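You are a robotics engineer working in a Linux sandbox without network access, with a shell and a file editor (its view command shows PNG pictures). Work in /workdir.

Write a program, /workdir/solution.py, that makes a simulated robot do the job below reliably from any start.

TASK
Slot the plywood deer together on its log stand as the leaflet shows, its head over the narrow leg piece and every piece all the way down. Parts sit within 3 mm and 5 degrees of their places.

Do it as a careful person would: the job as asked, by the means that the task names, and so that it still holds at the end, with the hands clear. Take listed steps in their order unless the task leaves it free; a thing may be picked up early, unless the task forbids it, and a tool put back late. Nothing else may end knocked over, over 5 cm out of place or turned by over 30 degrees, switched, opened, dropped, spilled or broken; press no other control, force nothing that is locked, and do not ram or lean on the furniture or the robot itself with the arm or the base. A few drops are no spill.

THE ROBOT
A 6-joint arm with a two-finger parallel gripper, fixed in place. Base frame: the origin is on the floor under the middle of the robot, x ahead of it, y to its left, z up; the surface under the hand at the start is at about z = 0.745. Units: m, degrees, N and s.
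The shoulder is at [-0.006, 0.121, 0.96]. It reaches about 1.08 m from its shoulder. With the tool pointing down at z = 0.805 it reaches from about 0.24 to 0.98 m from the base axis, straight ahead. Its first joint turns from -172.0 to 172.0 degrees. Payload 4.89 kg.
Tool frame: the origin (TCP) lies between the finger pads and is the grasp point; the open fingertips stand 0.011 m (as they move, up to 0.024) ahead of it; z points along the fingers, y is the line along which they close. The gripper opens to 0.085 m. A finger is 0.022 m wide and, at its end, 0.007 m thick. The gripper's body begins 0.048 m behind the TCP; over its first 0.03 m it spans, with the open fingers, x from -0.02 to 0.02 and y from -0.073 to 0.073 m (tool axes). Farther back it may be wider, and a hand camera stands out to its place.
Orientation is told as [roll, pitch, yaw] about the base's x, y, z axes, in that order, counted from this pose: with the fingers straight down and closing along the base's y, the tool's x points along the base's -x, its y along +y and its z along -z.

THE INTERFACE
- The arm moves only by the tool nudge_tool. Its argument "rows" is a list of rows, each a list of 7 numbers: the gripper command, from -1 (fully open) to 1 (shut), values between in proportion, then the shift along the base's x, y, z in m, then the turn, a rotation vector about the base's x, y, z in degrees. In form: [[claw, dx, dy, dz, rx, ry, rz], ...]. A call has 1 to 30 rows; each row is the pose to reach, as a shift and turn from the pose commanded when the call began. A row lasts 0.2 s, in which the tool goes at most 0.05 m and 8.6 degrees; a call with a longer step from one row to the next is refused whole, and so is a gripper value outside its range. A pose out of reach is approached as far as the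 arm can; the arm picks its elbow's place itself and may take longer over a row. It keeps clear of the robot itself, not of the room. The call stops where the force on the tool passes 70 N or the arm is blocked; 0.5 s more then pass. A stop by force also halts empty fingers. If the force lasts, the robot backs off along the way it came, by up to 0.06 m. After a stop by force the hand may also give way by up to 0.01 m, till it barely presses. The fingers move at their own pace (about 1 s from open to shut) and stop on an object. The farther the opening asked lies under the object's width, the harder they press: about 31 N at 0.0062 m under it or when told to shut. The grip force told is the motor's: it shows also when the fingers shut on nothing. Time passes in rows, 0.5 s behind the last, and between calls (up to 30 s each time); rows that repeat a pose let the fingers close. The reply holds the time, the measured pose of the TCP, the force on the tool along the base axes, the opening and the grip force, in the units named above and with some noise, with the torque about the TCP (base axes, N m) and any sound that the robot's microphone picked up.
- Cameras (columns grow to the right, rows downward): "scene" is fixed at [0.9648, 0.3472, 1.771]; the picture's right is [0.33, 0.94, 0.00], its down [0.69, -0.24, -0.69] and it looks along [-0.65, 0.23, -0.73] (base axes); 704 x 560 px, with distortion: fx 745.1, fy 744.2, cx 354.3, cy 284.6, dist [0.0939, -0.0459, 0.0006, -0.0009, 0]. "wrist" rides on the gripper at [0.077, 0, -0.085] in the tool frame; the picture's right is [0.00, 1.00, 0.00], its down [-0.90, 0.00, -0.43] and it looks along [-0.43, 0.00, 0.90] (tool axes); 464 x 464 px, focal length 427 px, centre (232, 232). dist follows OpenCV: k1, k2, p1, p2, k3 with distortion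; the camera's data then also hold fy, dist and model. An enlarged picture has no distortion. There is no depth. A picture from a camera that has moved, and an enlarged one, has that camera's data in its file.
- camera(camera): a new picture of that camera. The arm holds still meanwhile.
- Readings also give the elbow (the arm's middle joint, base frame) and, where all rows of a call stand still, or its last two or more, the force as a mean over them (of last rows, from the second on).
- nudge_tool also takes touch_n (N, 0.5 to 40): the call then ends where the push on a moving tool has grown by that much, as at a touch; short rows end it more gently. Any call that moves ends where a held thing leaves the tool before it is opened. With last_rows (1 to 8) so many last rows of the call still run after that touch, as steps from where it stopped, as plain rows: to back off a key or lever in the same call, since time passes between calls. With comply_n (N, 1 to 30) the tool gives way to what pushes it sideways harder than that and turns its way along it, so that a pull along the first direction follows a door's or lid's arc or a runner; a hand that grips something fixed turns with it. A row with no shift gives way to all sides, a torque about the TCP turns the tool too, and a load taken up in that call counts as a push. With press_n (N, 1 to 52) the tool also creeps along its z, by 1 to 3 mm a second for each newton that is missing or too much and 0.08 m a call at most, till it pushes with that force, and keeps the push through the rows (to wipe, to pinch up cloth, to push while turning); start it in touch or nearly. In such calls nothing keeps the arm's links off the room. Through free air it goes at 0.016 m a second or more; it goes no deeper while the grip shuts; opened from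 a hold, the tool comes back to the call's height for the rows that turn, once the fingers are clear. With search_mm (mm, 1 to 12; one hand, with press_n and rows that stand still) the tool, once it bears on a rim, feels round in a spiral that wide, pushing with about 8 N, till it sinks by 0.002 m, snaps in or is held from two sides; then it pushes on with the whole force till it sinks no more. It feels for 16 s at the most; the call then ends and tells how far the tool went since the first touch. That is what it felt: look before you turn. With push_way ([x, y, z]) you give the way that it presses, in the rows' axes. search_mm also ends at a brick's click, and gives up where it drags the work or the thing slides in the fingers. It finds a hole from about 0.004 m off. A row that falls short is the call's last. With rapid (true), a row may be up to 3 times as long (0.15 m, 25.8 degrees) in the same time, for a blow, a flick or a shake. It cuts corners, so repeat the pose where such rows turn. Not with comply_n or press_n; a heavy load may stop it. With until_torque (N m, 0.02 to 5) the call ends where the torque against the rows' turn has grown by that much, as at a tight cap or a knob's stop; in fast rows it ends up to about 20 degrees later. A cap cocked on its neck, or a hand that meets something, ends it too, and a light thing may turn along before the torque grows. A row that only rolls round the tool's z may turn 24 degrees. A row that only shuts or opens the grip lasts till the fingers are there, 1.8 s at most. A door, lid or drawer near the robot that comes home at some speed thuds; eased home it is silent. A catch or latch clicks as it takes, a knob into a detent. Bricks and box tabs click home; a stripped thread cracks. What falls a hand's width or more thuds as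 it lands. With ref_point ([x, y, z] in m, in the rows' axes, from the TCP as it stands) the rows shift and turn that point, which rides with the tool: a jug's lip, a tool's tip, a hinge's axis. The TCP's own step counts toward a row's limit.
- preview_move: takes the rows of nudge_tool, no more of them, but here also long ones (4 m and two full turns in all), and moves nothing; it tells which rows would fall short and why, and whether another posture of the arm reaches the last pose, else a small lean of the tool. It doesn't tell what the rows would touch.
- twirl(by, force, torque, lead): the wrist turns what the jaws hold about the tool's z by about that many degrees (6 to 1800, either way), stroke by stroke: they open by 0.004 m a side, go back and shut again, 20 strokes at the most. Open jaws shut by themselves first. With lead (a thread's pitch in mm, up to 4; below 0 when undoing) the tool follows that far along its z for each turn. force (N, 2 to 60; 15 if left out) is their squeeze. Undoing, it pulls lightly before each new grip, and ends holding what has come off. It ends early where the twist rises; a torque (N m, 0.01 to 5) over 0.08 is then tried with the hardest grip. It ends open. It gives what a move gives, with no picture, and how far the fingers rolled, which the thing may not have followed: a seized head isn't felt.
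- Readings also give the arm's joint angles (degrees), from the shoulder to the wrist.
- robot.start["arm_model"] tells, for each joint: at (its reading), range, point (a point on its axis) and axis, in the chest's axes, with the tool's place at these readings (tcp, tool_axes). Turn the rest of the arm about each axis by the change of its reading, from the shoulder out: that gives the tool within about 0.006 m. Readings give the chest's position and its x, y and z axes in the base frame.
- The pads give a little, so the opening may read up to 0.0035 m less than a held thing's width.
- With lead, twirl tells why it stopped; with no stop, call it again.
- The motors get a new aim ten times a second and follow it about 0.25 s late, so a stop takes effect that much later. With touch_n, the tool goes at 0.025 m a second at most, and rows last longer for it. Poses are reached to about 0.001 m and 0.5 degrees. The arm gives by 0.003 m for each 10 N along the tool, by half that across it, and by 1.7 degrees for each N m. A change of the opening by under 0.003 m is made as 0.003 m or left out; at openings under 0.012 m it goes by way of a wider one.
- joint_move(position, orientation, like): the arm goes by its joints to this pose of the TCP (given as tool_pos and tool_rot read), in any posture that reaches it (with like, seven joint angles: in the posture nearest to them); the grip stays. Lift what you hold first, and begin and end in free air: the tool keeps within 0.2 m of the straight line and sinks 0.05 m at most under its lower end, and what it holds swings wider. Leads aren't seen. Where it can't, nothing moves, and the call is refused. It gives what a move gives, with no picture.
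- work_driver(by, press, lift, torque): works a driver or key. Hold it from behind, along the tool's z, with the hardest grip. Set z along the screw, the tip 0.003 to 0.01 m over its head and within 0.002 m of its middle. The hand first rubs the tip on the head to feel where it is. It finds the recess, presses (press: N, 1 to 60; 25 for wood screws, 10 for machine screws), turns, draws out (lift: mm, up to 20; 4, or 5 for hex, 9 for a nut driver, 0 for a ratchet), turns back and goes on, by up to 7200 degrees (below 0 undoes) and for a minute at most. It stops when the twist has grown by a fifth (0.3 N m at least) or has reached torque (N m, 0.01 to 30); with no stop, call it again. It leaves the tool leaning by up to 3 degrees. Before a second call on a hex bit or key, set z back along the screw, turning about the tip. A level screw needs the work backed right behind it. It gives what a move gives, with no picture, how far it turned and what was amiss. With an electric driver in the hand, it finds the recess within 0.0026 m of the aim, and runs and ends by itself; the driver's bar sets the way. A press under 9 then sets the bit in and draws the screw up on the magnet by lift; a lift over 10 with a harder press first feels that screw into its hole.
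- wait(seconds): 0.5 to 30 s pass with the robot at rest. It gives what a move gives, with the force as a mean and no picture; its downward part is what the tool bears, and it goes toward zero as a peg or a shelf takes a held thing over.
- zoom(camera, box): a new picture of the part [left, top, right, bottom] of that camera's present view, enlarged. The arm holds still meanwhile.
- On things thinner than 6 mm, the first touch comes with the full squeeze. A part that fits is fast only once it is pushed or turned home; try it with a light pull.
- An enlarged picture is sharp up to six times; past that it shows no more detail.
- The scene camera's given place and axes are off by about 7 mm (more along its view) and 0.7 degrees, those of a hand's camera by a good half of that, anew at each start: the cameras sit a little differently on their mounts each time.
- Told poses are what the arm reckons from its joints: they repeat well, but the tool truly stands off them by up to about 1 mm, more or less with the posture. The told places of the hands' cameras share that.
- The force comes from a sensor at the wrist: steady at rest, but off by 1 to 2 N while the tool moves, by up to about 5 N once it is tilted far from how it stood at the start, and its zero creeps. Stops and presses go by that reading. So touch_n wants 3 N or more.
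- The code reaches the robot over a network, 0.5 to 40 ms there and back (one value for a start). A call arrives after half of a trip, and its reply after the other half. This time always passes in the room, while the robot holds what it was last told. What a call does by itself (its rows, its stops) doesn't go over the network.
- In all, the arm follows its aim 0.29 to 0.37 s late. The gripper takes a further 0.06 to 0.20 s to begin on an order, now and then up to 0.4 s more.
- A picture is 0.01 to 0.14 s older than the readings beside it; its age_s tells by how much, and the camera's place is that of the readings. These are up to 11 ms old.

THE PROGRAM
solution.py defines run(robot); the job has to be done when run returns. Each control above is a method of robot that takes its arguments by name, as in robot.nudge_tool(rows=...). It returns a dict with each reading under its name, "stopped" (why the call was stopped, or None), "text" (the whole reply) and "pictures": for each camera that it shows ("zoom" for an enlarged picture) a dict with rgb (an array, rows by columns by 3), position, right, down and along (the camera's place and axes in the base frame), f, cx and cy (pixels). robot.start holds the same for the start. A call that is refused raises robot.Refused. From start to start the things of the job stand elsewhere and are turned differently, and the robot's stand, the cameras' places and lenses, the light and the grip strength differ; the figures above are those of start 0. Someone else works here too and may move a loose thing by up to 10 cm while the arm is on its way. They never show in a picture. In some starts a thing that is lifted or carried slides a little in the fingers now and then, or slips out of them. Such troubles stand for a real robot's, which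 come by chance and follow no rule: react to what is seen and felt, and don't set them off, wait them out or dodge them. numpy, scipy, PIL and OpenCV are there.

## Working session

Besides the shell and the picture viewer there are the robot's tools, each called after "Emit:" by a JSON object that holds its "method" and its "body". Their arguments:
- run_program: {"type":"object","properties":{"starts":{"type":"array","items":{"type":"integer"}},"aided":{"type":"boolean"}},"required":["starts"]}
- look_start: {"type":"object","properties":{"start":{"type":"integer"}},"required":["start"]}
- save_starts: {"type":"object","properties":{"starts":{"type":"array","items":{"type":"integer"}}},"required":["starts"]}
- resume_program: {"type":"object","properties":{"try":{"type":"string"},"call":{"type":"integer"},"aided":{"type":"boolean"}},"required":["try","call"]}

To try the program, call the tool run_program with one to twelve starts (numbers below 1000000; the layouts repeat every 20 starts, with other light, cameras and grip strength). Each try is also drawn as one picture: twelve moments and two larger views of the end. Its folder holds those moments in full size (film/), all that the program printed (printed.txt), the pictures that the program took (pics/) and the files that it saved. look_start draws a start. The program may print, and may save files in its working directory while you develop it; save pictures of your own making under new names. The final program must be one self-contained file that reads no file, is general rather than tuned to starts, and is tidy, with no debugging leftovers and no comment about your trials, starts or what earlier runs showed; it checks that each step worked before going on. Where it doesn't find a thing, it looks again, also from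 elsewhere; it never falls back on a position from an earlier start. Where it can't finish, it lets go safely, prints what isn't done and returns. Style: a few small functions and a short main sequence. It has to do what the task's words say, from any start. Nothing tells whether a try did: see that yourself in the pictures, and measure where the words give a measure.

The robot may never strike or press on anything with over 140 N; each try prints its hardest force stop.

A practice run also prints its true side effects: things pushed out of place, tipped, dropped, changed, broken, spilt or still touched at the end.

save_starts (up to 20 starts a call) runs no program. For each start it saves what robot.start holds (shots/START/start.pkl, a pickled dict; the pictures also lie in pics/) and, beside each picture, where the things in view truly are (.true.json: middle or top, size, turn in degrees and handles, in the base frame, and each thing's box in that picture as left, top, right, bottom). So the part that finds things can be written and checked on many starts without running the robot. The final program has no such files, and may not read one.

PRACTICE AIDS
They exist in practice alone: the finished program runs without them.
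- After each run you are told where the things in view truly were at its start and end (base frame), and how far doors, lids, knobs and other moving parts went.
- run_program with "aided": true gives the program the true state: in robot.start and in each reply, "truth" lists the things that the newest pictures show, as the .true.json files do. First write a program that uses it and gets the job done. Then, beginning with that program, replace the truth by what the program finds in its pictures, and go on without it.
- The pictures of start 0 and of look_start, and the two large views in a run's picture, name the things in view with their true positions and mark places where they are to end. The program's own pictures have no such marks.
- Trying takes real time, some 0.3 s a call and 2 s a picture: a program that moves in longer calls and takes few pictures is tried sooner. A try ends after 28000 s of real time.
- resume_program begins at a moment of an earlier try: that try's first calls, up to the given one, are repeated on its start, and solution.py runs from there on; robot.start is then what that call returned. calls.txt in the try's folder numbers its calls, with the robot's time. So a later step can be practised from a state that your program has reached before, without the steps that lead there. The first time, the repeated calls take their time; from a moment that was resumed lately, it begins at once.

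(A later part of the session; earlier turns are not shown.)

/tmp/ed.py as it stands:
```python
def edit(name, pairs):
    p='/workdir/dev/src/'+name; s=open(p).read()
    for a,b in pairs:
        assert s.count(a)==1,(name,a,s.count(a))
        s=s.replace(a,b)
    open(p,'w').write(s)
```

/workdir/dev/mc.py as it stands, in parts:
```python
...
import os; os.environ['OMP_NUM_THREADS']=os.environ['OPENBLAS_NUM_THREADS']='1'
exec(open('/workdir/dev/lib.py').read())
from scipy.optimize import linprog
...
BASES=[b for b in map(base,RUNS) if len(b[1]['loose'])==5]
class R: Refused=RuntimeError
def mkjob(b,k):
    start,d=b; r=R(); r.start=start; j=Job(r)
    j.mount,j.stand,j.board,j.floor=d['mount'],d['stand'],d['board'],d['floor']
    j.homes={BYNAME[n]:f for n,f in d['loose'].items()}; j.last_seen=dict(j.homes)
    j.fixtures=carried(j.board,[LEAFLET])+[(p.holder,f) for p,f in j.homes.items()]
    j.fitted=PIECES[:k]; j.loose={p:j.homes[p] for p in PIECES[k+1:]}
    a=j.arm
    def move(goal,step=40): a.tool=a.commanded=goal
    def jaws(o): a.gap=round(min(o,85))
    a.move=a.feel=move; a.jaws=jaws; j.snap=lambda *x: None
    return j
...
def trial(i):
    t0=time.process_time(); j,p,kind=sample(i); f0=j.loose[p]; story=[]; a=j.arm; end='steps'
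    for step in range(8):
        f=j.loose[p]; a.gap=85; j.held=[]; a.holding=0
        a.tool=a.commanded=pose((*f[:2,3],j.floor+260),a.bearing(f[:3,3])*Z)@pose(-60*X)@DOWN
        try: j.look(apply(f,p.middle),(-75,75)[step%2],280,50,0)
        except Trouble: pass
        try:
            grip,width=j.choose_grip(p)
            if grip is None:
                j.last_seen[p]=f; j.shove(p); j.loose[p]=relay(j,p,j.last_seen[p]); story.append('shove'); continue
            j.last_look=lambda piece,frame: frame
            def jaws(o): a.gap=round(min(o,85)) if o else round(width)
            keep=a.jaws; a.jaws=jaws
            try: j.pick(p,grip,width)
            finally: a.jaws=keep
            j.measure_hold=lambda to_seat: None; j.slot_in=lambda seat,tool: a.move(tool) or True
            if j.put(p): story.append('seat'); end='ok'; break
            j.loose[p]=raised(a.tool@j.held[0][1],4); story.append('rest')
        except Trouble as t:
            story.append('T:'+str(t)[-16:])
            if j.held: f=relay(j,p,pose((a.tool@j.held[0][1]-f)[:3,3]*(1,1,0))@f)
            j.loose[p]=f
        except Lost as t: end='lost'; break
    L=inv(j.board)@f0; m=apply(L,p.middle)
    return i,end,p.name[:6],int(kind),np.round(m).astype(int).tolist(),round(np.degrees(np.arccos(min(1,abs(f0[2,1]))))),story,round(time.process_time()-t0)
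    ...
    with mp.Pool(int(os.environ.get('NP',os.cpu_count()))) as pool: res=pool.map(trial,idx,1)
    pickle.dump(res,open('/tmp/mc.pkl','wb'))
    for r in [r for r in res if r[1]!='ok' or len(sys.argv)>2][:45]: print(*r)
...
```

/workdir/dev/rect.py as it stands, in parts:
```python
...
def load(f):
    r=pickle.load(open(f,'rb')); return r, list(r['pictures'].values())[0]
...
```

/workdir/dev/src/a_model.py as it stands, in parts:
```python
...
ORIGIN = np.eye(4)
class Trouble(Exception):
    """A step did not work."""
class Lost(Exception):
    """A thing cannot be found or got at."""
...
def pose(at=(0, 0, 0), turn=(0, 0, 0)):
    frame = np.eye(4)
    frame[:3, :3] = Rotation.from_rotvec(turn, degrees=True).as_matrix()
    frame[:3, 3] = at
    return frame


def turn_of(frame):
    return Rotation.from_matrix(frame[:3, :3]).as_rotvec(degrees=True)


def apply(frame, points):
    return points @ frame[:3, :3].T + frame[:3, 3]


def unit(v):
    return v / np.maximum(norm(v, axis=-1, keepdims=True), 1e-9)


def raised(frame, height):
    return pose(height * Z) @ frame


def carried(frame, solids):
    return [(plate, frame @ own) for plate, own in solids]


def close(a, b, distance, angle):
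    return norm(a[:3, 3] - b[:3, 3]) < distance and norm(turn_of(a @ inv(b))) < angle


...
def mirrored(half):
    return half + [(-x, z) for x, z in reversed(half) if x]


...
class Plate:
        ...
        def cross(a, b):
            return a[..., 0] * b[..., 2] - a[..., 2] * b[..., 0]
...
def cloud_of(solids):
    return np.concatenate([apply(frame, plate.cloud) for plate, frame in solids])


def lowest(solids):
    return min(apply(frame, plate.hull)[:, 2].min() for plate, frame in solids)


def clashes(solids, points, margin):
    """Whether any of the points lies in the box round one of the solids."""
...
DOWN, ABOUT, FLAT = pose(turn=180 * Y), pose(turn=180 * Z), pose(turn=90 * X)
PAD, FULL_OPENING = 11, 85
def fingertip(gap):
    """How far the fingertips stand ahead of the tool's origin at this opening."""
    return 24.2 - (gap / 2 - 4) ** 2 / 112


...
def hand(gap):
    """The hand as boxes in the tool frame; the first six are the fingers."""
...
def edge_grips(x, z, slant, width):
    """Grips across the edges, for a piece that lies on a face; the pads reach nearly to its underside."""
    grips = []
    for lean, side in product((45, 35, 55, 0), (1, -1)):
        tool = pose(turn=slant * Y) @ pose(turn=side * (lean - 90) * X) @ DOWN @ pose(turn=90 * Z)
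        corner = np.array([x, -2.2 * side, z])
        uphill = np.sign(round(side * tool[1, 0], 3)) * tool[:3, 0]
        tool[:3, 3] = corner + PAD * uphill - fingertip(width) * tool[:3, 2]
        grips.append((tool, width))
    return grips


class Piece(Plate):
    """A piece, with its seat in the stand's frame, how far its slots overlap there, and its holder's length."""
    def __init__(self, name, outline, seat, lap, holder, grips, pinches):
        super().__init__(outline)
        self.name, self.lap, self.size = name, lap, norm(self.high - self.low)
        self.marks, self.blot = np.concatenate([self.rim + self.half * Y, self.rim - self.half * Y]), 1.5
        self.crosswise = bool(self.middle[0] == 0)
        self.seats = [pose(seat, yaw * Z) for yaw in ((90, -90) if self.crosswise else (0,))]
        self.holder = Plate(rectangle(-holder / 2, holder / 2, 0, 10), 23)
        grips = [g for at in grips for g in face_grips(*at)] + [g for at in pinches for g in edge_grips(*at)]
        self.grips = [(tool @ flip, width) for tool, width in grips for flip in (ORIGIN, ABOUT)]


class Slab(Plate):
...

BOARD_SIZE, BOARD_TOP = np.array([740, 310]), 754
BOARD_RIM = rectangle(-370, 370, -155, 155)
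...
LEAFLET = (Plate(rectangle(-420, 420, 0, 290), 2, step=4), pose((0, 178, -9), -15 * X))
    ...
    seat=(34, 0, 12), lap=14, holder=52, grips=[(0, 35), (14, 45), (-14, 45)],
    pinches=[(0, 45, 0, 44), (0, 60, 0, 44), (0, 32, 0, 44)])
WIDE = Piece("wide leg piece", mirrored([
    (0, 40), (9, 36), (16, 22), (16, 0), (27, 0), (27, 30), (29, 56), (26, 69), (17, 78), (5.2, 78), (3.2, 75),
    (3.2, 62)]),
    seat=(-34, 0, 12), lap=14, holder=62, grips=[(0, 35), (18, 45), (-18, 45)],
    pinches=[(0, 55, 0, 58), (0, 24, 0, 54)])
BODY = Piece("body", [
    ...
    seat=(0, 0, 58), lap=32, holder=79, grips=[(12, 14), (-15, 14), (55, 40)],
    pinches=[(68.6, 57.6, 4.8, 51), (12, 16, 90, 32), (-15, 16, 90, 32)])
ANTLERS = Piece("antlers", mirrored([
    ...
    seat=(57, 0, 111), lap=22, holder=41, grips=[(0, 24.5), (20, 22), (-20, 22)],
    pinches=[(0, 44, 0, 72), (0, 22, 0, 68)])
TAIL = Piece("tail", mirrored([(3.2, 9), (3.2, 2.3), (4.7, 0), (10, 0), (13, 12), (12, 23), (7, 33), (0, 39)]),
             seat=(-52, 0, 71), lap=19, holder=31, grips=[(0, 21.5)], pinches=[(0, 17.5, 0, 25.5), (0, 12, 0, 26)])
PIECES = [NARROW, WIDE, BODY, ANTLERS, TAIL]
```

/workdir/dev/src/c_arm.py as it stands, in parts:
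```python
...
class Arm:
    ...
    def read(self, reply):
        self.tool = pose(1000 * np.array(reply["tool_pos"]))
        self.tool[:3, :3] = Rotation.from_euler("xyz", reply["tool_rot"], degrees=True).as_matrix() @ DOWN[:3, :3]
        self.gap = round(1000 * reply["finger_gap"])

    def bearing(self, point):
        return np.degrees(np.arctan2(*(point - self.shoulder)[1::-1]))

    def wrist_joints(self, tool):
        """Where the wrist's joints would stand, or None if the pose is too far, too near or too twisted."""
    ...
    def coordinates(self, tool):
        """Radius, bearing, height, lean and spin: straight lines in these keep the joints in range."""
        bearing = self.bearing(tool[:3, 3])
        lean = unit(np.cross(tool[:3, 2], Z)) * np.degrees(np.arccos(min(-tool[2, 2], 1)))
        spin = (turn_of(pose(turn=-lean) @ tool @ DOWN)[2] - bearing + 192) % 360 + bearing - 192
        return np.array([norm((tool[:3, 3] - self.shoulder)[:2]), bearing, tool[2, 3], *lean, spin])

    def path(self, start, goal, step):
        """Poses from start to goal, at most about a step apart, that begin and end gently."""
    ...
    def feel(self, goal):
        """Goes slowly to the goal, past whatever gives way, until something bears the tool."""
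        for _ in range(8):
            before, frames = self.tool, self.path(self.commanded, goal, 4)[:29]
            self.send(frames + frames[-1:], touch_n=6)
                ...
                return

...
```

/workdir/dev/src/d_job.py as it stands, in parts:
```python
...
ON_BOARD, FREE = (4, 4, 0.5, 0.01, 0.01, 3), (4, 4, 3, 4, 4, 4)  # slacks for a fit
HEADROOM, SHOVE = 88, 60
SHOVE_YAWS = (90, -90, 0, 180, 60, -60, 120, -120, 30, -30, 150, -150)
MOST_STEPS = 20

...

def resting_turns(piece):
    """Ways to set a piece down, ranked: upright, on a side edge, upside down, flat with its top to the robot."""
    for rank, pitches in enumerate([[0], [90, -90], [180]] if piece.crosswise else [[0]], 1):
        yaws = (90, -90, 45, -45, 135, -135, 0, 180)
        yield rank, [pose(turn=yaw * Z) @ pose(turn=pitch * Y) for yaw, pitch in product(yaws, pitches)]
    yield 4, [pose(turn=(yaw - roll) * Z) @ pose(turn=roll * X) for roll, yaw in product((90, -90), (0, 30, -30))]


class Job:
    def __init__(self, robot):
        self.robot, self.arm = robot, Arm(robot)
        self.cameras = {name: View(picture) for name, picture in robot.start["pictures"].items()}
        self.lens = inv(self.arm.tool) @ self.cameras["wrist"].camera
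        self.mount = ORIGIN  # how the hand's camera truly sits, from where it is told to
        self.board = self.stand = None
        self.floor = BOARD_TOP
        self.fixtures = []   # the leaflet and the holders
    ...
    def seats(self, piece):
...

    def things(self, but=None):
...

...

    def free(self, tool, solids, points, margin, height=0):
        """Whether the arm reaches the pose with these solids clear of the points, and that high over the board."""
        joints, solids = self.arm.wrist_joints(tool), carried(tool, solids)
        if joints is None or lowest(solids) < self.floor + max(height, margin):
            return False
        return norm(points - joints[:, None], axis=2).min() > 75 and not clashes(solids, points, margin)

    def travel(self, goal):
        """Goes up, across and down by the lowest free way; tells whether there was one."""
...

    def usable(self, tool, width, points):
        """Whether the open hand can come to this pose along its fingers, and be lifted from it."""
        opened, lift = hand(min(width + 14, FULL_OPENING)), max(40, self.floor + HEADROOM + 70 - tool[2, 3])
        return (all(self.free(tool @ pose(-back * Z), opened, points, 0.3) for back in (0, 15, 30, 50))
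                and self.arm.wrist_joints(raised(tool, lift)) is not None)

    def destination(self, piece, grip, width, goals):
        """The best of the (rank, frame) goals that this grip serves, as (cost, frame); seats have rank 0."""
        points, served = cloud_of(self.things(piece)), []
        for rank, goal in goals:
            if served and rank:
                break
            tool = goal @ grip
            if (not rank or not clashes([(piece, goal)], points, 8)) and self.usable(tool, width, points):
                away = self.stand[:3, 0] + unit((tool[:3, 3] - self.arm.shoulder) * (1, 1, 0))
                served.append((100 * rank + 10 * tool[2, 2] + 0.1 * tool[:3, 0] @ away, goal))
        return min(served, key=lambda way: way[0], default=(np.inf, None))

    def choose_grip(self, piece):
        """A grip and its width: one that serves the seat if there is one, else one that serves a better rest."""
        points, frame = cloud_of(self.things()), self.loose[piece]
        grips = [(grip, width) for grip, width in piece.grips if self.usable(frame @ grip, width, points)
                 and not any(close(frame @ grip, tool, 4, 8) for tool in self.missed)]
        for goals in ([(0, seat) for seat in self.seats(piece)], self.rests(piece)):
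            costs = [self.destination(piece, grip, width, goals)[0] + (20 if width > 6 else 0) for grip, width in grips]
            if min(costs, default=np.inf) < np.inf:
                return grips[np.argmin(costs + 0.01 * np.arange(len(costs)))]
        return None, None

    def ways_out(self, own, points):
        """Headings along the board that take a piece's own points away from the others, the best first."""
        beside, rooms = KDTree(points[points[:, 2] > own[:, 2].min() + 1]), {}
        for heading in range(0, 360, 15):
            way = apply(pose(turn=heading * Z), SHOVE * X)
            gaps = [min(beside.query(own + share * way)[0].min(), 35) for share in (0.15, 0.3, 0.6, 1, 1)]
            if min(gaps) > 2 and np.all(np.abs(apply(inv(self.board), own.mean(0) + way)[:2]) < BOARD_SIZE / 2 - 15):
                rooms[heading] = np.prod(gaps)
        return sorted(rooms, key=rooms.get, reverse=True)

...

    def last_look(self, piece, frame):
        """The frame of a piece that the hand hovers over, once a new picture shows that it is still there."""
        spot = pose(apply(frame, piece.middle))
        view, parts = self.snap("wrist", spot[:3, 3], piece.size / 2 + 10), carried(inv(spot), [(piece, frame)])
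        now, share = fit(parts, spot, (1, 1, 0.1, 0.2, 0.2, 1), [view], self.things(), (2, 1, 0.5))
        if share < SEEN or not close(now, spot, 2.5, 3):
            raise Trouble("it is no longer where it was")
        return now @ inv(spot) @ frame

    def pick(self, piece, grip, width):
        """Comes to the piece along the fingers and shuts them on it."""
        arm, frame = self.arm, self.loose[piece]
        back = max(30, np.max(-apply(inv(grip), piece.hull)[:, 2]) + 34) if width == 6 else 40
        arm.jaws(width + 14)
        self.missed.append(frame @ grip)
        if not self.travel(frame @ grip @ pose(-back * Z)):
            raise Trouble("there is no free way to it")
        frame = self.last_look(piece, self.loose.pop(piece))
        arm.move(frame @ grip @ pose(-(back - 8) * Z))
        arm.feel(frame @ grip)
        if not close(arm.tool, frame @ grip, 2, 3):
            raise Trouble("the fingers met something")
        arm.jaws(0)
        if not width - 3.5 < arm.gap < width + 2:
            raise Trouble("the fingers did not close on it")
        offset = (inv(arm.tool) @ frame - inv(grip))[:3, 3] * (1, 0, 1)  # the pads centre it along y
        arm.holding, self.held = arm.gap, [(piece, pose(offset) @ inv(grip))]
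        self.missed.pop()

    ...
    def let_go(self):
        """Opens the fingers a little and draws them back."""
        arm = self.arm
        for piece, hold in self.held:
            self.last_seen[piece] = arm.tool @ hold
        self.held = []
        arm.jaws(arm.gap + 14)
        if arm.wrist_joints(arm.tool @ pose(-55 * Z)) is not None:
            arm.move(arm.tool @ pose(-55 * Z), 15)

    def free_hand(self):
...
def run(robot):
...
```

```bash
cd /workdir && sed -i "s#'/workdir/dev/src/'+name;#'/workdir/dev/src/'+name.replace('.py','')+'.py';#" /tmp/ed.py && cat > /tmp/e1.py <<'E'
exec(open('/tmp/ed.py').read())
edit('a_model',[
('''    for lean, side in product((45, 35, 55, 0), (1, -1)):''','''    for lean, side in product((45, 35, 55, 0, 20, -20, -45), (1, -1)):'''),
('''def lowest(solids):
    return min(apply(frame, plate.hull)[:, 2].min() for plate, frame in solids)
''','''def hull_of(solids):
    return np.concatenate([apply(frame, plate.hull) for plate, frame in solids])


def lowest(solids):
    return hull_of(solids)[:, 2].min()
'''),
('''        self.grips = [(tool @ flip, width) for tool, width in grips for flip in (ORIGIN, ABOUT)]
''','''        self.grips = [(tool @ flip, width) for tool, width in grips for flip in (ORIGIN, ABOUT)]
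        self.lifts = [(tool, width) for tool, width in self.grips if width > 6][:4]  # these stand it up from flat
'''),
('''    pinches=[(0, 45, 0, 44), (0, 60, 0, 44), (0, 32, 0, 44)])''',
 '''    pinches=[(0, 45, 0, 44), (0, 60, 0, 44), (0, 32, 0, 44), (0, 12, 0, 44), (16.5, 9, 0, 11), (-16.5, 9, 0, 11),
             (14, 39, 90, 78), (-14, 39, 90, 78)])'''),
('''    pinches=[(0, 55, 0, 58), (0, 24, 0, 54)])''',
 '''    pinches=[(0, 55, 0, 58), (0, 24, 0, 54), (0, 10, 0, 54), (21.5, 9, 0, 11), (-21.5, 9, 0, 11),
             (16.5, 39, 90, 78), (-16.5, 39, 90, 78)])'''),
('''(12, 16, 90, 32), (-15, 16, 90, 32)])''','''(12, 16, 90, 32), (-15, 16, 90, 32), (-44, 16, 90, 32)])'''),
('''    pinches=[(0, 44, 0, 72), (0, 22, 0, 68)])''','''    pinches=[(0, 44, 0, 72), (0, 22, 0, 68), (0, 0, 0, 27), (17.5, 30, 90, 60), (-17.5, 30, 90, 60)])'''),
('''TAIL = Piece("tail", mirrored([(3.2, 9), (3.2, 2.3), (4.7, 0), (10, 0), (13, 12), (12, 23), (7, 33), (0, 39)]),
             seat=(-52, 0, 71), lap=19, holder=31, grips=[(0, 21.5)], pinches=[(0, 17.5, 0, 25.5), (0, 12, 0, 26)])''',
'''TAIL = Piece("tail", mirrored([
    (3.2, 9), (3.2, 2.3), (4.7, 0), (10, 0), (13, 12), (12, 23), (7, 33), (0, 39)]),
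    seat=(-52, 0, 71), lap=19, holder=31, grips=[(0, 21.5)],
    pinches=[(0, 17.5, 0, 25.5), (0, 12, 0, 26), (0, 19.5, 90, 39)])'''),
('BOARD_SIZE, BOARD_TOP = np.array([740, 310]), 754','BOARD_SIZE, BOARD_TOP, BOARD_THICK = np.array([740, 310]), 754, 9'),
])
s=open('/workdir/dev/src/d_job.py').read()
a=s.index('    def ways_out'); b=s.index('    def last_look')
s=s[:a]+'''    def ways_out(self, rim, points):
        """Shifts along the board that keep a piece's rim off the other things, the roomiest ending first."""
        tree, middle, ways = KDTree(points), rim.mean(0), []
        for heading, length in product(range(0, 360, 15), (20, 45, 70)):
            way = apply(pose(turn=heading * Z), length * X)
            swept = np.concatenate([rim + d * unit(way) + up * Z for d in range(8, length + 5, 5) for up in (0, 3)])
            if tree.query(swept, distance_upper_bound=2)[0].min() > 2 and self.on_board(middle + way, 25):
                ways.append(way)
        return sorted(ways, key=lambda way: -self.room(middle + way, points))

    def shoves(self, piece, points):
        """Pushes with shut fingers on the piece's rim, as (the tool's first pose, its shift), the best first."""
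        frame, own = self.loose[piece], cloud_of([(piece, self.loose[piece])])
        rim, inward = apply(frame, piece.rim[::5]), np.cross(piece.ways[::5], Y) @ frame[:3, :3].T
        for way in self.ways_out(rim, points):
            ahead, heading = unit(way), np.degrees(np.arctan2(way[1], way[0]))
            aside = np.abs((rim - rim.mean(0)) @ np.cross(Z, ahead)) + 100 * (inward @ ahead < 0.4)
            spots = rim[np.argsort(aside)[:np.sum(aside < piece.size / 4)]]
            for lean, spot, yaw in product((0, 25, -25, 50), spots, SHOVE_YAWS):
                turn = pose(turn=(heading + yaw) * Z) @ pose(turn=-lean * Y) @ DOWN
                tool = pose(spot + (PAD * abs(np.sin(np.radians(lean))) - 0.5) * Z) @ turn @ pose(-fingertip(0) * Z)
                starts = (pose(-back * ahead) @ tool for back in range(10, 30, 3))
                start = next((s for s in starts if not clashes(carried(s, hand(0)[:5]), own, 2)), None)
                if start is not None:
                    yield start, way + 3 * ahead

    def choose_shove(self, piece):
        points, all_points = cloud_of(self.things(piece)), cloud_of(self.things())
        for start, way in self.shoves(piece, points):
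            if (self.fresh(start) and self.usable(start, 0, all_points)
                    and all(self.free(pose(share * way) @ start, hand(0), points, 1) for share in np.linspace(1, 0, 8))):
                return start, way
        raise Lost(f"there is no way to get at the {piece.name}")

    # picking up

    def approach(self, tool, opening, back):
        """Brings the hand to that far behind a pose, which counts as tried until the try has worked."""
        self.arm.jaws(opening)
        self.missed.append(tool)
        if not self.travel(tool @ pose(-back * Z)):
            raise Trouble("there is no free way to it")

    def shove(self, piece):
        """Pushes a piece that is hemmed in out into the open."""
        arm, (start, way) = self.arm, self.choose_shove(piece)
        self.approach(start, 0, 40)
        del self.loose[piece]
        arm.feel(start)
        arm.feel(pose(way) @ arm.tool)
        self.last_seen[piece] = pose((arm.tool - start)[:3, 3]) @ self.last_seen[piece]
        arm.move(pose(-3 * unit(way)) @ arm.tool @ pose(-40 * Z), 15)

'''+s[b:]
open('/workdir/dev/src/d_job.py','w').write(s)
edit('d_job',[
('HEADROOM, SHOVE = 88, 60','HEADROOM, CLEARANCE = 88, 14'),
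('MOST_STEPS = 20','MOST_STEPS = 30'),
('''        arm.jaws(width + 14)
        self.missed.append(frame @ grip)
        if not self.travel(frame @ grip @ pose(-back * Z)):
            raise Trouble("there is no free way to it")
''','''        self.approach(frame @ grip, width + CLEARANCE, back)
'''),
('arm.jaws(arm.gap + 14)','arm.jaws(arm.gap + CLEARANCE)'),
('''    def free(self, tool, solids, points, margin, height=0):
        """Whether the arm reaches the pose with these solids clear of the points, and that high over the board."""
        joints, solids = self.arm.wrist_joints(tool), carried(tool, solids)
        if joints is None or lowest(solids) < self.floor + max(height, margin):
            return False
        return norm(points - joints[:, None], axis=2).min() > 75 and not clashes(solids, points, margin)
''','''    def on_board(self, points, inset):
        return np.all(np.abs(apply(inv(self.board), points)[..., :2]) < BOARD_SIZE / 2 - inset, -1)

    def room(self, spot, points):
        """How far the things stay from the spot; the taller they are, the nearer they count."""
        return np.min(norm((points - spot)[:, :2], axis=1) - 0.5 * (points[:, 2] - self.floor))

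    def free(self, tool, solids, points, margin, height=0):
        """Whether the arm reaches the pose with these solids clear of the points, and that high over the ground."""
        joints = self.arm.wrist_joints(tool)
        if joints is None:
            return False
        corners = apply(tool, hull_of(solids))
        if np.any(corners[:, 2] < self.floor - BOARD_THICK * ~self.on_board(corners, -PAD) + max(height, margin)):
            return False
        near = points[np.all((points > corners.min(0) - 2 * margin) & (points < corners.max(0) + 2 * margin), 1)]
        return not clashes(carried(tool, solids), near, margin) and norm(points - joints[:, None], axis=2).min() > 75
'''),
('''    def usable(self, tool, width, points):
        """Whether the open hand can come to this pose along its fingers, and be lifted from it."""
        opened, lift = hand(min(width + 14, FULL_OPENING)), max(40, self.floor + HEADROOM + 70 - tool[2, 3])
''','''    def fresh(self, tool):
        return not any(close(tool, tried, 4, 8) for tried in self.missed)

    def usable(self, tool, width, points):
        """Whether the hand, open for that width, can come to this pose along its fingers and be lifted from it."""
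        opened = hand(width and min(width + CLEARANCE, FULL_OPENING))
        lift = max(40, self.floor + HEADROOM + 70 - tool[2, 3])
'''),
('''            if (not rank or not clashes([(piece, goal)], points, 8)) and self.usable(tool, width, points):
''','''            if (self.usable(tool, width, points) and not (rank and clashes([(piece, goal)], points, 8))
                    and (rank < 4 or any(self.usable(goal @ lift, wide, points) for lift, wide in piece.lifts))):
'''),
('''        grips = [(grip, width) for grip, width in piece.grips if self.usable(frame @ grip, width, points)
                 and not any(close(frame @ grip, tool, 4, 8) for tool in self.missed)]
''','''        grips = [(grip, width) for grip, width in piece.grips
                 if self.usable(frame @ grip, width, points) and self.fresh(frame @ grip)]
'''),
])
E
python /tmp/e1.py && timeout 570 python dev/mc.py 120
```

```text
41 lost tail 1 [12, 31, 26] 0 ['shove', 'shove', 'shove', 'shove', 'shove', 'shove'] 33
119 lost tail 1 [-9, 53, 25] 0 [] 6
Counter({'ok': 118, 'lost': 2}) Counter({'seat': 118, 'rest': 92, 'shove': 8, 'T:o free way to it': 4}) cpu mean 1.275 max 33
```

```bash
cd /workdir && python - <<'E'
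s=open('dev/mc.py').read()
s=s.replace('''    def move(goal,step=40): a.tool=a.commanded=goal
''','''    j.hits=[]
    def move(goal,step=40):
        tall=[x for x in j.things() if isinstance(x[0],Piece) and (j.held or x[0] is not PIECES[k]) or x[0] is LEAFLET[0]]
        pts=cloud_of(tall); tree=KDTree(pts)
        for t in a.path(a.tool,goal,8):
            if clashes(carried(t,hand(a.gap)),pts,0): j.hits.append('HAND'); break
            if j.held and norm((t@j.held[0][1]-j.seats(PIECES[k])[0])[:2,3])>4 and t[2,3]>a.tool[2,3]+3 and tree.query(cloud_of(carried(t,j.held)))[0].min()<1.5: j.hits.append('HELD'); break
        a.tool=a.commanded=goal
''').replace("    L=inv(j.board)@f0;","    story+=sorted(set(j.hits))\n    if j.hits and end=='ok': end='hit'\n    L=inv(j.board)@f0;")
open('dev/mc.py','w').write(s)
E
timeout 575 python dev/mc.py 400
```

```text
15 hit antler 1 [99, 36, 14] 22 ['rest', 'seat', 'HAND'] 2
23 hit antler 1 [120, -8, 1] 0 ['rest', 'rest', 'seat', 'HAND'] 3
32 hit narrow 1 [-97, 98, 0] 0 ['rest', 'seat', 'HELD'] 2
40 hit antler 1 [202, -66, -1] 0 ['T:o free way to it', 'seat', 'HAND'] 1
41 lost tail 1 [12, 31, 26] 0 ['shove', 'shove', 'shove', 'shove', 'shove', 'shove'] 35
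47 hit antler 1 [157, -1, 0] 0 ['rest', 'rest', 'seat', 'HAND'] 3
50 hit antler 1 [180, 9, 1] 0 ['rest', 'seat', 'HAND'] 2
52 hit antler 1 [158, 20, -1] 0 ['rest', 'seat', 'HAND'] 2
53 hit narrow 1 [-126, 35, 1] 0 ['seat', 'HAND'] 1
56 hit antler 0 [292, -1, 0] 0 ['rest', 'seat', 'HAND'] 2
57 hit antler 1 [17, -25, 26] 0 ['rest', 'seat', 'HAND'] 2
60 hit wide l 0 [199, 39, 7] 10 ['seat', 'HAND'] 1
62 hit antler 1 [145, 8, 15] 26 ['rest', 'seat', 'HAND'] 1
77 hit antler 1 [80, -60, 1] 0 ['rest', 'seat', 'HAND'] 2
82 hit tail 2 [-131, 152, 1] 0 ['rest', 'seat', 'HAND'] 2
93 hit tail 1 [-10, 102, 24] 0 ['rest', 'seat', 'HAND'] 1
110 hit tail 1 [90, -2, 1] 0 ['rest', 'seat', 'HAND'] 2
119 lost tail 1 [-9, 53, 25] 0 [] 6
128 hit antler 1 [206, 9, 0] 0 ['rest', 'seat', 'HAND'] 2
131 steps antler 1 [319, -40, 7] 12 ['T: way to carry it', 'T: way to carry it', 'T: way to carry it', 'T: way to carry it', 'T: way to carry it', 'T: way to carry it', 'T: way to carry it', 'T: way to carry it'] 7
134 hit tail 1 [34, -20, 26] 0 ['rest', 'seat', 'HAND'] 1
141 hit antler 2 [-136, 12, 6] 8 ['rest', 'seat', 'HAND'] 2
147 lost tail 1 [-7, 64, 26] 0 [] 7
148 hit antler 1 [106, -87, 0] 0 ['rest', 'seat', 'HAND'] 2
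159 hit tail 1 [-61, 18, 25] 0 ['rest', 'seat', 'HAND'] 1
166 hit antler 0 [275, -40, 7] 10 ['rest', 'seat', 'HAND'] 2
170 hit antler 2 [105, 58, 1] 0 ['shove', 'rest', 'seat', 'HAND'] 2
181 hit antler 1 [101, 24, 13] 23 ['rest', 'seat', 'HELD'] 2
192 hit antler 1 [280, -41, 7] 10 ['rest', 'seat', 'HAND'] 2
198 hit antler 1 [90, 47, 17] 24 ['shove', 'rest', 'seat', 'HAND'] 2
199 hit antler 1 [92, 7, 14] 25 ['rest', 'seat', 'HELD'] 1
200 hit antler 1 [140, -3, 1] 0 ['rest', 'seat', 'HAND'] 1
203 hit antler 0 [264, 22, 2] 0 ['rest', 'seat', 'HAND'] 2
207 steps wide l 1 [226, 143, 0] 0 ['T:o free way to it', 'T:o free way to it', 'T:o free way to it', 'T:o free way to it', 'T:o free way to it', 'T:o free way to it', 'T:o free way to it', 'T:o free way to it'] 2
213 hit antler 1 [77, 49, 23] 30 ['rest', 'rest', 'seat', 'HAND', 'HELD'] 3
216 hit tail 1 [-70, 44, 24] 0 ['seat', 'HAND'] 1
219 hit antler 0 [262, 71, 2] 0 ['rest', 'seat', 'HAND'] 2
225 hit antler 0 [257, -21, 9] 13 ['T:o free way to it', 'rest', 'seat', 'HAND'] 3
226 hit antler 1 [210, -23, 9] 13 ['rest', 'seat', 'HAND'] 2
228 hit antler 1 [154, 11, 2] 0 ['seat', 'HAND'] 1
231 hit body 2 [-151, 125, 1] 0 ['rest', 'rest', 'seat', 'HELD'] 4
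248 hit antler 1 [235, 15, 4] 9 ['rest', 'seat', 'HAND'] 2
250 steps wide l 1 [210, 95, 7] 12 ['T:o free way to it', 'T:o free way to it', 'T:o free way to it', 'T:o free way to it', 'T:o free way to it', 'T:o free way to it', 'T:o free way to it', 'T:o free way to it'] 2
255 hit tail 1 [96, 50, 2] 0 ['rest', 'rest', 'rest', 'seat', 'HAND'] 3
256 hit antler 2 [302, 25, -1] 0 ['rest', 'rest', 'seat', 'HAND'] 3
Counter({'ok': 332, 'hit': 57, 'steps': 7, 'lost': 4}) Counter({'seat': 389, 'rest': 279, 'T:o free way to it': 64, 'HAND': 52, 'shove': 15, 'HELD': 10, 'T: way to carry it': 8}) cpu mean 1.9475 max 35
```

```bash
cd /workdir && python - <<'E'
s=open('dev/mc.py').read()
s=s.replace("j.hits.append('HAND'); break","j.hits.append('HAND:'+who()+':'+''.join(getattr(x[0],'name','leaf')[:4] for x in tall if clashes(carried(t,hand(a.gap)),cloud_of([x]),0))); break").replace("j.hits.append('HELD')","j.hits.append('HELD:'+who())")
s=s.replace("def mkjob","def who(): return '/'.join(sys._getframe(n).f_code.co_name[:6] for n in (3,2))\ndef mkjob")
open('dev/mc.py','w').write(s)
r=__import__('pickle').load(open('/tmp/mc.pkl','rb')); open('/tmp/idx','w').write(','.join(str(x[0]) for x in r if x[1]=='hit'))
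print([ (x[0],x[1],x[2],x[4],x[5],x[6][:2]) for x in r if x[1] in('steps','lost')])
E
timeout 575 python dev/mc.py 0 $(cat /tmp/idx) | tail -1
```

```text
[(41, 'lost', 'tail', [12, 31, 26], 0, ['shove', 'shove']), (119, 'lost', 'tail', [-9, 53, 25], 0, []), (131, 'steps', 'antler', [319, -40, 7], 12, ['T: way to carry it', 'T: way to carry it']), (147, 'lost', 'tail', [-7, 64, 26], 0, []), (207, 'steps', 'wide l', [226, 143, 0], 0, ['T:o free way to it', 'T:o free way to it']), (250, 'steps', 'wide l', [210, 95, 7], 12, ['T:o free way to it', 'T:o free way to it']), (262, 'lost', 'tail', [14, 53, 26], 0, ['T:o free way to it']), (263, 'steps', 'wide l', [196, 99, 9], 9, ['T:o free way to it', 'T:o free way to it']), (266, 'steps', 'wide l', [93, 112, 0], 0, ['T:o free way to it', 'T:o free way to it']), (270, 'steps', 'wide l', [109, 149, 2], 0, ['T:o free way to it', 'T:o free way to it']), (363, 'steps', 'tail', [302, 52, 1], 0, ['T:o free way to it', 'T:o free way to it'])]
Counter({'hit': 57}) Counter({'rest': 65, 'seat': 57, 'HAND:<lambd/move:body': 37, 'HELD:travel/move': 9, 'HAND:travel/move:body': 8, 'HAND:travel/move:antl': 6, 'HAND:put/move:body': 3, 'T:o free way to it': 2, 'HAND:put/move:tail': 2, 'HAND:put/move:antl': 2, 'shove': 2, 'HAND:put/move:leaf': 1, 'HAND:put/move:widebody': 1, 'HAND:travel/move:widebody': 1, 'HELD:put/move': 1}) cpu mean 1.912280701754386 max 4
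```

```bash
cd /workdir && cat > /tmp/e2.py <<'E'
exec(open('/tmp/ed.py').read())
s=open('/workdir/dev/src/d_job.py').read()
a=s.index('    def usable'); b=s.index('    def destination')
s=s[:a]+'''    def clear_above(self, tool, solids, points, margin):
        top = max(40, self.floor + HEADROOM + 70 - tool[2, 3])
        return all(self.free(raised(tool, up), solids, points, margin) for up in np.linspace(top, 0, 7))

    def open_to(self, tool, opening, points):
        """Whether the hand can come down behind this pose, and go on to it along its fingers."""
        solids = hand(min(opening, FULL_OPENING))
        return (all(self.free(tool @ pose(-back * Z), solids, points, 0.3) for back in (0, 15, 30))
                and self.clear_above(tool @ pose(-BEHIND * Z), solids, points, 3))

    def usable(self, tool, width, points):
        """Whether the hand can take or leave a thing of that width at this pose."""
        return self.open_to(tool, width + CLEARANCE, points) and self.clear_above(tool, hand(width), points, -0.5)

    def covered(self, piece):
        """Whether the piece would meet something if it were lifted."""
        own, points = cloud_of([(piece, self.loose[piece])]), cloud_of(self.things(piece))
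        above = points[points[:, 2] > own[:, 2].max() + 3]
        return KDTree(own[:, :2]).query(above[:, :2])[0].min() < 3

'''+s[b:]
open('/workdir/dev/src/d_job.py','w').write(s)
edit('d_job',[
('HEADROOM, CLEARANCE = 88, 14','HEADROOM, CLEARANCE, BEHIND = 88, 14, 40'),
('''        points, all_points = cloud_of(self.things(piece)), cloud_of(self.things())
        for start, way in self.shoves(piece, points):
            if (self.fresh(start) and self.usable(start, 0, all_points)
                    and all(self.free(pose(share * way) @ start, hand(0), points, 1) for share in np.linspace(1, 0, 8))):
                return start, way
        raise Lost(f"there is no way to get at the {piece.name}")
''','''        others, points = cloud_of(self.things(piece)), cloud_of(self.things())
        for start, way in self.shoves(piece, others):
            stroke = (pose(share * way) @ start for share in np.linspace(1, 0, 8))
            if (all(self.free(tool, hand(0), others, 1) for tool in stroke) and self.fresh(start)
                    and self.open_to(start, 0, points) and self.open_to(pose(way) @ start, 0, others)):
                return start, way
        return None
'''),
('''    def shove(self, piece):
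        """Pushes a piece that is hemmed in out into the open."""
        arm, (start, way) = self.arm, self.choose_shove(piece)
        self.approach(start, 0, 40)
''','''    def shove(self, piece, start, way):
        """Pushes a piece that is hemmed in out into the open."""
        arm = self.arm
        self.approach(start, 0, BEHIND)
'''),
('arm.move(pose(-3 * unit(way)) @ arm.tool @ pose(-40 * Z), 15)','arm.move(pose(-2 * unit(way)) @ arm.tool @ pose(-BEHIND * Z), 15)'),
('if width == 6 else 40','if width == 6 else BEHIND'),
('''        if arm.wrist_joints(arm.tool @ pose(-55 * Z)) is not None:
            arm.move(arm.tool @ pose(-55 * Z), 15)
''','''        if arm.wrist_joints(arm.tool @ pose(-55 * Z)) is not None:
            arm.move(arm.tool @ pose(-55 * Z), 15)
'''),
('''        if grip is None:
            self.shove(piece)
            return
        self.pick(piece, grip, width)
''','''        if (grip is None or self.covered(piece)) and (push := self.choose_shove(piece)):
            self.shove(piece, *push)
            return
        if grip is None:
            raise Lost(f"there is no way to get at the {piece.name}")
        self.pick(piece, grip, width)
'''),
])
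s=open('/workdir/dev/mc.py').read()
s=s.replace('''            if grip is None:
                j.last_seen[p]=f; j.shove(p);''','''            if (grip is None or j.covered(p)) and (push:=j.choose_shove(p)):
                j.last_seen[p]=f; j.shove(p,*push);''').replace("            j.last_look=","            if grip is None: raise Lost()\n            story.append('g%d'%[k for k,x in enumerate(p.grips) if x[0] is grip][0]) if len(sys.argv)>2 else 0\n            j.last_look=")
open('/workdir/dev/mc.py','w').write(s)
E
python /tmp/e2.py; timeout 575 python dev/mc.py 0 $(cat /tmp/idx),131,207,250,263,266,270,363 | grep -v " ok "
```

```text
50 hit antler 1 [180, 9, 1] 0 ['g206', 'rest', 'g10', 'seat', 'HAND:<lambd/move:body'] 3
52 hit antler 1 [158, 20, -1] 0 ['g191', 'rest', 'g13', 'seat', 'HAND:<lambd/move:body'] 2
53 hit narrow 1 [-126, 35, 1] 0 ['g99', 'seat', 'HAND:travel/move:body'] 1
56 hit antler 0 [292, -1, 0] 0 ['g205', 'rest', 'g10', 'seat', 'HAND:<lambd/move:body'] 3
57 hit antler 1 [17, -25, 26] 0 ['g205', 'rest', 'g10', 'seat', 'HAND:<lambd/move:body'] 2
77 hit antler 1 [80, -60, 1] 0 ['g210', 'rest', 'g13', 'seat', 'HAND:<lambd/move:body'] 3
82 hit tail 2 [-131, 152, 1] 0 ['g110', 'rest', 'g34', 'seat', 'HAND:put/move:leaf'] 2
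93 hit tail 1 [-10, 102, 24] 0 ['g107', 'rest', 'g34', 'seat', 'HAND:travel/move:antl'] 2
110 hit tail 1 [90, -2, 1] 0 ['g112', 'rest', 'g41', 'seat', 'HAND:travel/move:body'] 3
128 hit antler 1 [206, 9, 0] 0 ['shove', 'g205', 'rest', 'g10', 'seat', 'HAND:<lambd/move:body'] 5
141 hit antler 2 [-136, 12, 6] 8 ['g190', 'rest', 'g13', 'seat', 'HAND:<lambd/move:body'] 3
166 hit antler 0 [275, -40, 7] 10 ['g207', 'rest', 'g10', 'seat', 'HAND:<lambd/move:body'] 3
170 hit antler 2 [105, 58, 1] 0 ['shove', 'g214', 'rest', 'g13', 'seat', 'HAND:<lambd/move:body'] 3
181 hit antler 1 [101, 24, 13] 23 ['shove', 'shove', 'g205', 'rest', 'g10', 'seat', 'HAND:<lambd/move:body'] 6
192 hit antler 1 [280, -41, 7] 10 ['g235', 'rest', 'g10', 'seat', 'HAND:<lambd/move:body'] 2
198 hit antler 1 [90, 47, 17] 24 ['shove', 'g214', 'rest', 'g13', 'seat', 'HAND:<lambd/move:body'] 3
200 hit antler 1 [140, -3, 1] 0 ['g205', 'rest', 'g10', 'seat', 'HAND:<lambd/move:body'] 2
203 hit antler 0 [264, 22, 2] 0 ['g219', 'rest', 'g13', 'seat', 'HAND:<lambd/move:body'] 3
219 hit antler 0 [262, 71, 2] 0 ['g205', 'rest', 'g10', 'seat', 'HAND:<lambd/move:body'] 3
225 hit antler 0 [257, -21, 9] 13 ['g206', 'rest', 'g10', 'seat', 'HAND:<lambd/move:body'] 4
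226 hit antler 1 [210, -23, 9] 13 ['g209', 'rest', 'g13', 'seat', 'HAND:<lambd/move:body'] 3
231 steps body 2 [-151, 125, 1] 0 ['shove', 'shove', 'shove', 'shove', 'shove', 'shove', 'shove', 'shove'] 11
248 hit antler 1 [235, 15, 4] 9 ['g205', 'rest', 'g10', 'seat', 'HAND:<lambd/move:body'] 3
256 hit antler 2 [302, 25, -1] 0 ['g123', 'rest', 'g25', 'rest', 'g13', 'seat', 'HAND:<lambd/move:body'] 5
287 hit tail 1 [20, -11, 26] 0 ['g110', 'rest', 'g34', 'seat', 'HAND:travel/move:antl'] 2
288 hit antler 0 [250, -28, 11] 15 ['g207', 'rest', 'g10', 'seat', 'HAND:<lambd/move:body'] 3
293 hit antler 1 [38, 12, 25] 0 ['shove', 'g188', 'rest', 'g13', 'seat', 'HAND:<lambd/move:body'] 4
294 hit antler 1 [121, -19, 6] 10 ['shove', 'g207', 'rest', 'g10', 'seat', 'HAND:<lambd/move:body'] 4
Counter({'hit': 39, 'ok': 18, 'steps': 7}) Counter({'seat': 57, 'rest': 57, 'T:o free way to it': 48, 'shove': 34, 'HAND:<lambd/move:body': 33, 'g10': 21, 'g13': 13, 'g205': 9, 'g23': 7, 'g207': 7, 'g98': 5, 'g34': 5, 'T: way to carry it': 4, 'g110': 3, 'HAND:travel/move:antl': 3, 'g25': 3, 'g122': 3, 'g156': 2, 'g124': 2, 'g226': 2, 'g206': 2, 'g191': 2, 'HAND:travel/move:body': 2, 'g210': 2, 'g107': 2, 'g0': 2, 'g214': 2, 'g123': 2, 'g42': 2, 'g102': 2, 'g96': 1, 'g99': 1, 'g194': 1, 'g160': 1, 'HAND:put/move:leaf': 1, 'g112': 1, 'g41': 1, 'g57': 1, 'g11': 1, 'g190': 1, 'g132': 1, 'g40': 1, 'g235': 1, 'g155': 1, 'g219': 1, 'g138': 1, 'g46': 1, 'g209': 1, 'g59': 1, 'g188': 1, 'g177': 1, 'g151': 1, 'g121': 1, 'g290': 1, 'g291': 1, 'g150': 1, 'g178': 1, 'g179': 1, 'g262': 1, 'g263': 1, 'g134': 1, 'g126': 1, 'g130': 1, 'g114': 1, 'g115': 1, 'g158': 1, 'g142': 1, 'g170': 1, 'g198': 1, 'g143': 1, 'g254': 1, 'g171': 1, 'g282': 1, 'g43': 1, 'g71': 1, 'g35': 1, 'g63': 1, 'g62': 1, 'g39': 1, 'g67': 1}) cpu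 mean 3.90625 max 11
```

```bash
cd /workdir && cat > /tmp/e3.py <<'E'
exec(open('/tmp/ed.py').read())
s=open('/workdir/dev/src/d_job.py').read()
a=s.index('def resting_turns'); b=s.index('class Job')
s=s[:a]+'''def resting_turns(piece):
    """Ways to set a piece down, with ranks: upright, flat with its top to the robot, on a side edge, upside down."""
    def standing(*pitches):
        return [pose(turn=yaw * Z) @ pose(turn=pitch * Y) for yaw, pitch in product(YAWS, pitches)]
    flat = [pose(turn=(yaw - roll) * Z) @ pose(turn=roll * X) for roll, yaw in product((90, -90), (0, 30, -30))]
    return [(1, standing(0)), (4, flat), (2, standing(90, -90)), (3, standing(180))][:4 if piece.crosswise else 2]


'''+s[b:]
open('/workdir/dev/src/d_job.py','w').write(s)
edit('d_job',[
('SHOVE_YAWS = (90, -90, 0, 180, 60, -60, 120, -120, 30, -30, 150, -150)','YAWS = (90, -90, 0, 180, 60, -60, 120, -120, 30, -30, 150, -150)'),
('spots, SHOVE_YAWS)','spots, YAWS)'),
('own[:, 2].max() + 3]','own[:, 2].max() + 25]'),
])
E
python /tmp/e3.py; cat > /tmp/d.py <<'E'
exec(open('/workdir/dev/mc.py').read().split("if __name__")[0])
_t=Job.travel
def tr(j,goal):
    t0=j.arm.tool; n=len(j.hits); r=_t(j,goal); who=sys._getframe(1).f_code.co_name
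    if (not r and who!='look') or len(j.hits)>n:
        a=j.arm; pts=cloud_of(j.things()); so=hand(a.gap)+j.held; U=(0,20,40,60,80,105,130,160,200)
        print(who,r,j.hits[n:],'from',np.round(a.coordinates(t0)),'to',np.round(a.coordinates(goal)),'goal',j.free(goal,so,pts,2),'start',''.join(str(int(j.free(raised(t0,u),so,pts,8,88))) for u in U),'end',''.join(str(int(j.free(raised(goal,u),so,pts,8,88))) for u in U),
          'path',''.join('R' if a.wrist_joints(f) is None else str(int(j.free(f,so,pts,8,88))) for f in a.path(raised(t0,0),raised(goal,80),25)))
    return r
Job.travel=tr
ids=eval(sys.argv[1]); sys.argv=sys.argv[:1]
for i in ids: print(trial(i)[:6])
E
python /tmp/d.py 207,250,363,131,53,93,110,231 2>&1 | awk '/^\(/{n=0;print;next} n++<2' | cut -c1-260
```

```text
approach False [] from [ 894.   66. 1014.    0.   -0.    0.   66.] to [904.  69. 819.  22. -12.   0.  60.] goal True start 000000000 end 000111111 path RR111111
approach False [] from [ 894.   66. 1014.    0.   -0.    0.   66.] to [916.  65. 819.  22.  12.  -0. 120.] goal True start 000000000 end 000111111 path RRRRRR11111111111
(207, 'steps', 'wide l', 1, [226, 143, 0], 0)
approach False [] from [ 873.   60. 1013.    0.   -0.    0.   60.] to [937.  59. 811.  32.  29.  -0. -65.] goal True start 000000000 end 000111100 path RRRRRRRRR1111111111111111111111111111
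approach False [] from [ 873.   60. 1013.    0.   -0.    0.   60.] to [951.  62. 807.  14. -30.   0. 211.] goal True start 000000000 end 000111111 path RRRRRR1111111111111111111111111111111111
(250, 'steps', 'wide l', 1, [210, 95, 7], 12)
approach False [] from [ 882.   54. 1015.    0.   -0.    0.   54.] to [ 881.   53.  801.   51.  -21.    0. -112.] goal True start 000000000 end 000011111 path RRRRRR111111111111111111111111111111111111111111
approach False [] from [ 882.   54. 1015.    0.   -0.    0.   54.] to [ 886.   53.  801.   51.  -21.    0. -112.] goal True start 000000000 end 000011111 path RRRRRR111111111111111111111111111111111111111111
(363, 'steps', 'tail', 2, [302, 52, 1], 0)
(131, 'hit', 'antler', 1, [319, -40, 7], 12)
hover True ['HAND:travel/move:body'] from [705.  75. 794.  -5.  45.   0.   7.] to [744.  66. 855.  -1. -45.   0.  -1.] goal True start 000011111 end 000111111 path 000000000000001111111
(53, 'hit', 'narrow', 1, [-126, 35, 1], 0)
hover True ['HAND:travel/move:antl'] from [778.  73. 827. -19.   7.   0.  70.] to [646.  95. 801.   2. -20.   0. 185.] goal True start 000011110 end 000011111 path 00000000000000000000011111111111
(93, 'hit', 'tail', 1, [-10, 102, 24], 0)
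hover True ['HAND:travel/move:body'] from [793.  61. 794.  15.  42.  -0. 160.] to [648.  87. 800.  -3. -45.   0.  -4.] goal True start 000001111 end 000011111 path 0000000000000000000000000000000000000000000111111111111
(110, 'hit', 'tail', 1, [90, -2, 1], 0)
(231, 'ok', 'body', 2, [-151, 125, 1], 0)
```

```bash
cd /workdir && cat > /tmp/e4.py <<'E'
exec(open('/tmp/ed.py').read())
edit('d_job',[
('''        return self.open_to(tool, width + CLEARANCE, points) and self.clear_above(tool, hand(width), points, -0.5)
''','''        return self.open_to(tool, width + CLEARANCE, points) and self.clear_above(raised(tool, 8), hand(width), points)
'''),
('''    def clear_above(self, tool, solids, points, margin):
        top = max(40, self.floor + HEADROOM + 70 - tool[2, 3])
        return all(self.free(raised(tool, up), solids, points, margin) for up in np.linspace(top, 0, 7))
''','''    def clear_above(self, tool, solids, points):
        top = max(32, self.floor + HEADROOM + 70 - tool[2, 3])
        return all(self.free(raised(tool, up), solids, points, 2.5) for up in np.linspace(top, 0, 7))
'''),
('solids, points, 3))','solids, points))'),
('''        points, frame = cloud_of(self.things()), self.loose[piece]
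        grips = [(grip, width) for grip, width in piece.grips
                 if self.usable(frame @ grip, width, points) and self.fresh(frame @ grip)]
''','''        frame, points = self.loose[piece], cloud_of(self.things(piece))
        grips = [(grip, width) for grip, width in piece.grips if self.usable(frame @ grip, width, points)
                 and self.open_to(frame @ grip, width + CLEARANCE, apply(frame, piece.cloud)) and self.fresh(frame @ grip)]
'''),
])
s=open('/workdir/dev/mc.py').read()
s=s.replace("a.bearing(f[:3,3])*Z)@pose(-60*X)@DOWN","a.bearing(f[:3,3])*Z)@pose(-max(60,norm((f[:3,3]-a.shoulder)[:2])-740)*X)@DOWN")
open('/workdir/dev/mc.py','w').write(s)
E
python /tmp/e4.py; cat > /tmp/nom.py <<'E'
import sys
src=open('/workdir/dev/mc.py').read().split("if __name__")[0]
lib=open('/workdir/dev/lib.py').read().replace('dev/src/','dev/'+sys.argv[1]+'/')
exec(src.replace("open('/workdir/dev/lib.py').read()","lib"))
out=[]
for b in BASES:
    row=[]
    for k,p in enumerate(PIECES):
        j=mkjob(b,k); j.loose[p]=j.homes[p]; g,w=j.choose_grip(p); i=[n for n,x in enumerate(p.grips) if x[0] is g]
        c,goal=j.destination(p,g,w,[(0,s) for s in j.seats(p)]) if g is not None else (None,None)
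        row.append(f"{i[0] if i else None}:{'X' if goal is None else round(turn_of(goal)[2]/90)}")
    print(round(norm((j.homes[WIDE][:3,3]-j.arm.shoulder)[:2])),*row)
E
(time python /tmp/nom.py src > /tmp/n1) 2>&1 | grep real & (time python /tmp/nom.py src_bak3 > /tmp/n0) 2>&1 | grep real; wait; paste /tmp/n0 /tmp/n1 | sort -n | column -t
```

```text
real	1m59.639s
real	2m14.191sbash: column: command not found
```

```bash
cd /workdir && paste /tmp/n0 /tmp/n1 | sort -n; cat > /tmp/prof.py <<'E'
exec(open('/workdir/dev/mc.py').read().split("if __name__")[0])
import cProfile,pstats
def go():
    for k,p in enumerate(PIECES):
        j=mkjob(BASES[0],k); j.loose[p]=j.homes[p]; j.choose_grip(p)
cProfile.run('go()','/tmp/pr'); pstats.Stats('/tmp/pr').sort_stats('cumtime').print_stats(14)
E
python /tmp/prof.py | tail -19 | cut -c1-130
```

```text
828 0:1 0:1 0:0 0:1 0:1	828 0:1 0:1 0:0 0:1 0:1
828 0:1 0:1 0:0 0:1 0:1	828 0:1 0:1 0:0 0:1 0:1
828 0:1 0:1 0:0 0:1 0:1	828 0:1 0:1 0:0 0:1 0:1
829 0:1 0:1 0:0 0:1 0:1	829 0:1 0:1 0:0 0:1 0:1
829 0:1 0:1 0:0 0:1 0:1	829 0:1 0:1 0:0 0:1 0:1
829 0:1 0:1 0:0 0:1 0:1	829 0:1 0:1 0:0 0:1 0:1
829 0:1 0:1 0:0 0:1 0:1	829 0:1 0:1 0:0 0:1 0:1
830 0:1 0:1 0:0 0:1 0:1	830 0:1 0:1 0:0 0:1 0:1
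830 0:1 0:1 0:0 0:1 0:1	830 0:1 0:1 0:0 0:1 0:1
851 0:1 0:1 0:0 0:1 0:1	851 0:1 0:1 0:0 0:1 0:1
854 0:1 0:1 0:0 0:1 0:1	854 0:1 0:1 0:0 0:1 0:1
854 0:1 0:1 0:0 0:1 0:1	854 0:1 0:1 0:0 0:1 0:1
855 0:1 0:1 0:0 0:1 0:1	855 0:1 0:1 0:0 0:1 0:1
855 0:1 0:1 0:0 0:1 0:1	855 0:1 0:1 0:0 0:1 0:1
855 0:1 0:1 0:0 0:1 0:1	855 0:1 0:1 0:0 0:1 0:1
872 0:1 0:1 0:0 0:1 0:1	872 0:1 0:1 0:0 0:1 0:1
872 0:1 0:1 0:0 0:1 0:1	872 0:1 0:1 0:0 0:1 0:1
883 0:1 0:1 0:0 0:1 0:1	883 0:1 0:1 0:0 0:1 0:1
898 0:1 0:1 0:0 0:1 0:1	898 0:1 0:1 0:0 0:1 0:1
917 0:1 2:1 0:0 0:1 0:1	917 0:1 2:1 0:0 0:1 0:1
917 0:1 2:1 0:0 0:1 0:1	917 0:1 2:1 0:0 0:1 0:1
   List reduced from 220 to 14 due to restriction <14>

   ncalls  tottime  percall  cumtime  percall filename:lineno(function)
        1    0.000    0.000    7.170    7.170 {built-in method builtins.exec}
        1    0.000    0.000    7.169    7.169 <string>:1(<module>)
        1    0.000    0.000    7.169    7.169 /tmp/prof.py:3(go)
        5    0.009    0.002    7.166    1.433 <string>:925(choose_grip)
     2782    0.003    0.000    6.820    0.002 {built-in method builtins.all}
    10686    1.048    0.000    6.687    0.001 <string>:669(free)
     1490    0.001    0.000    6.265    0.004 <string>:902(usable)
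     1113    0.003    0.000    5.345    0.005 <string>:892(clear_above)
     8794    0.010    0.000    5.327    0.001 <string>:894(<genexpr>)
     1669    0.004    0.000    4.531    0.003 <string>:896(open_to)
      175    0.003    0.000    3.541    0.020 <string>:912(destination)
   315463    2.287    0.000    2.287    0.000 {method 'reduce' of 'numpy.ufunc' objects}
     9705    0.502    0.000    2.034    0.000 <string>:157(clashes)
```

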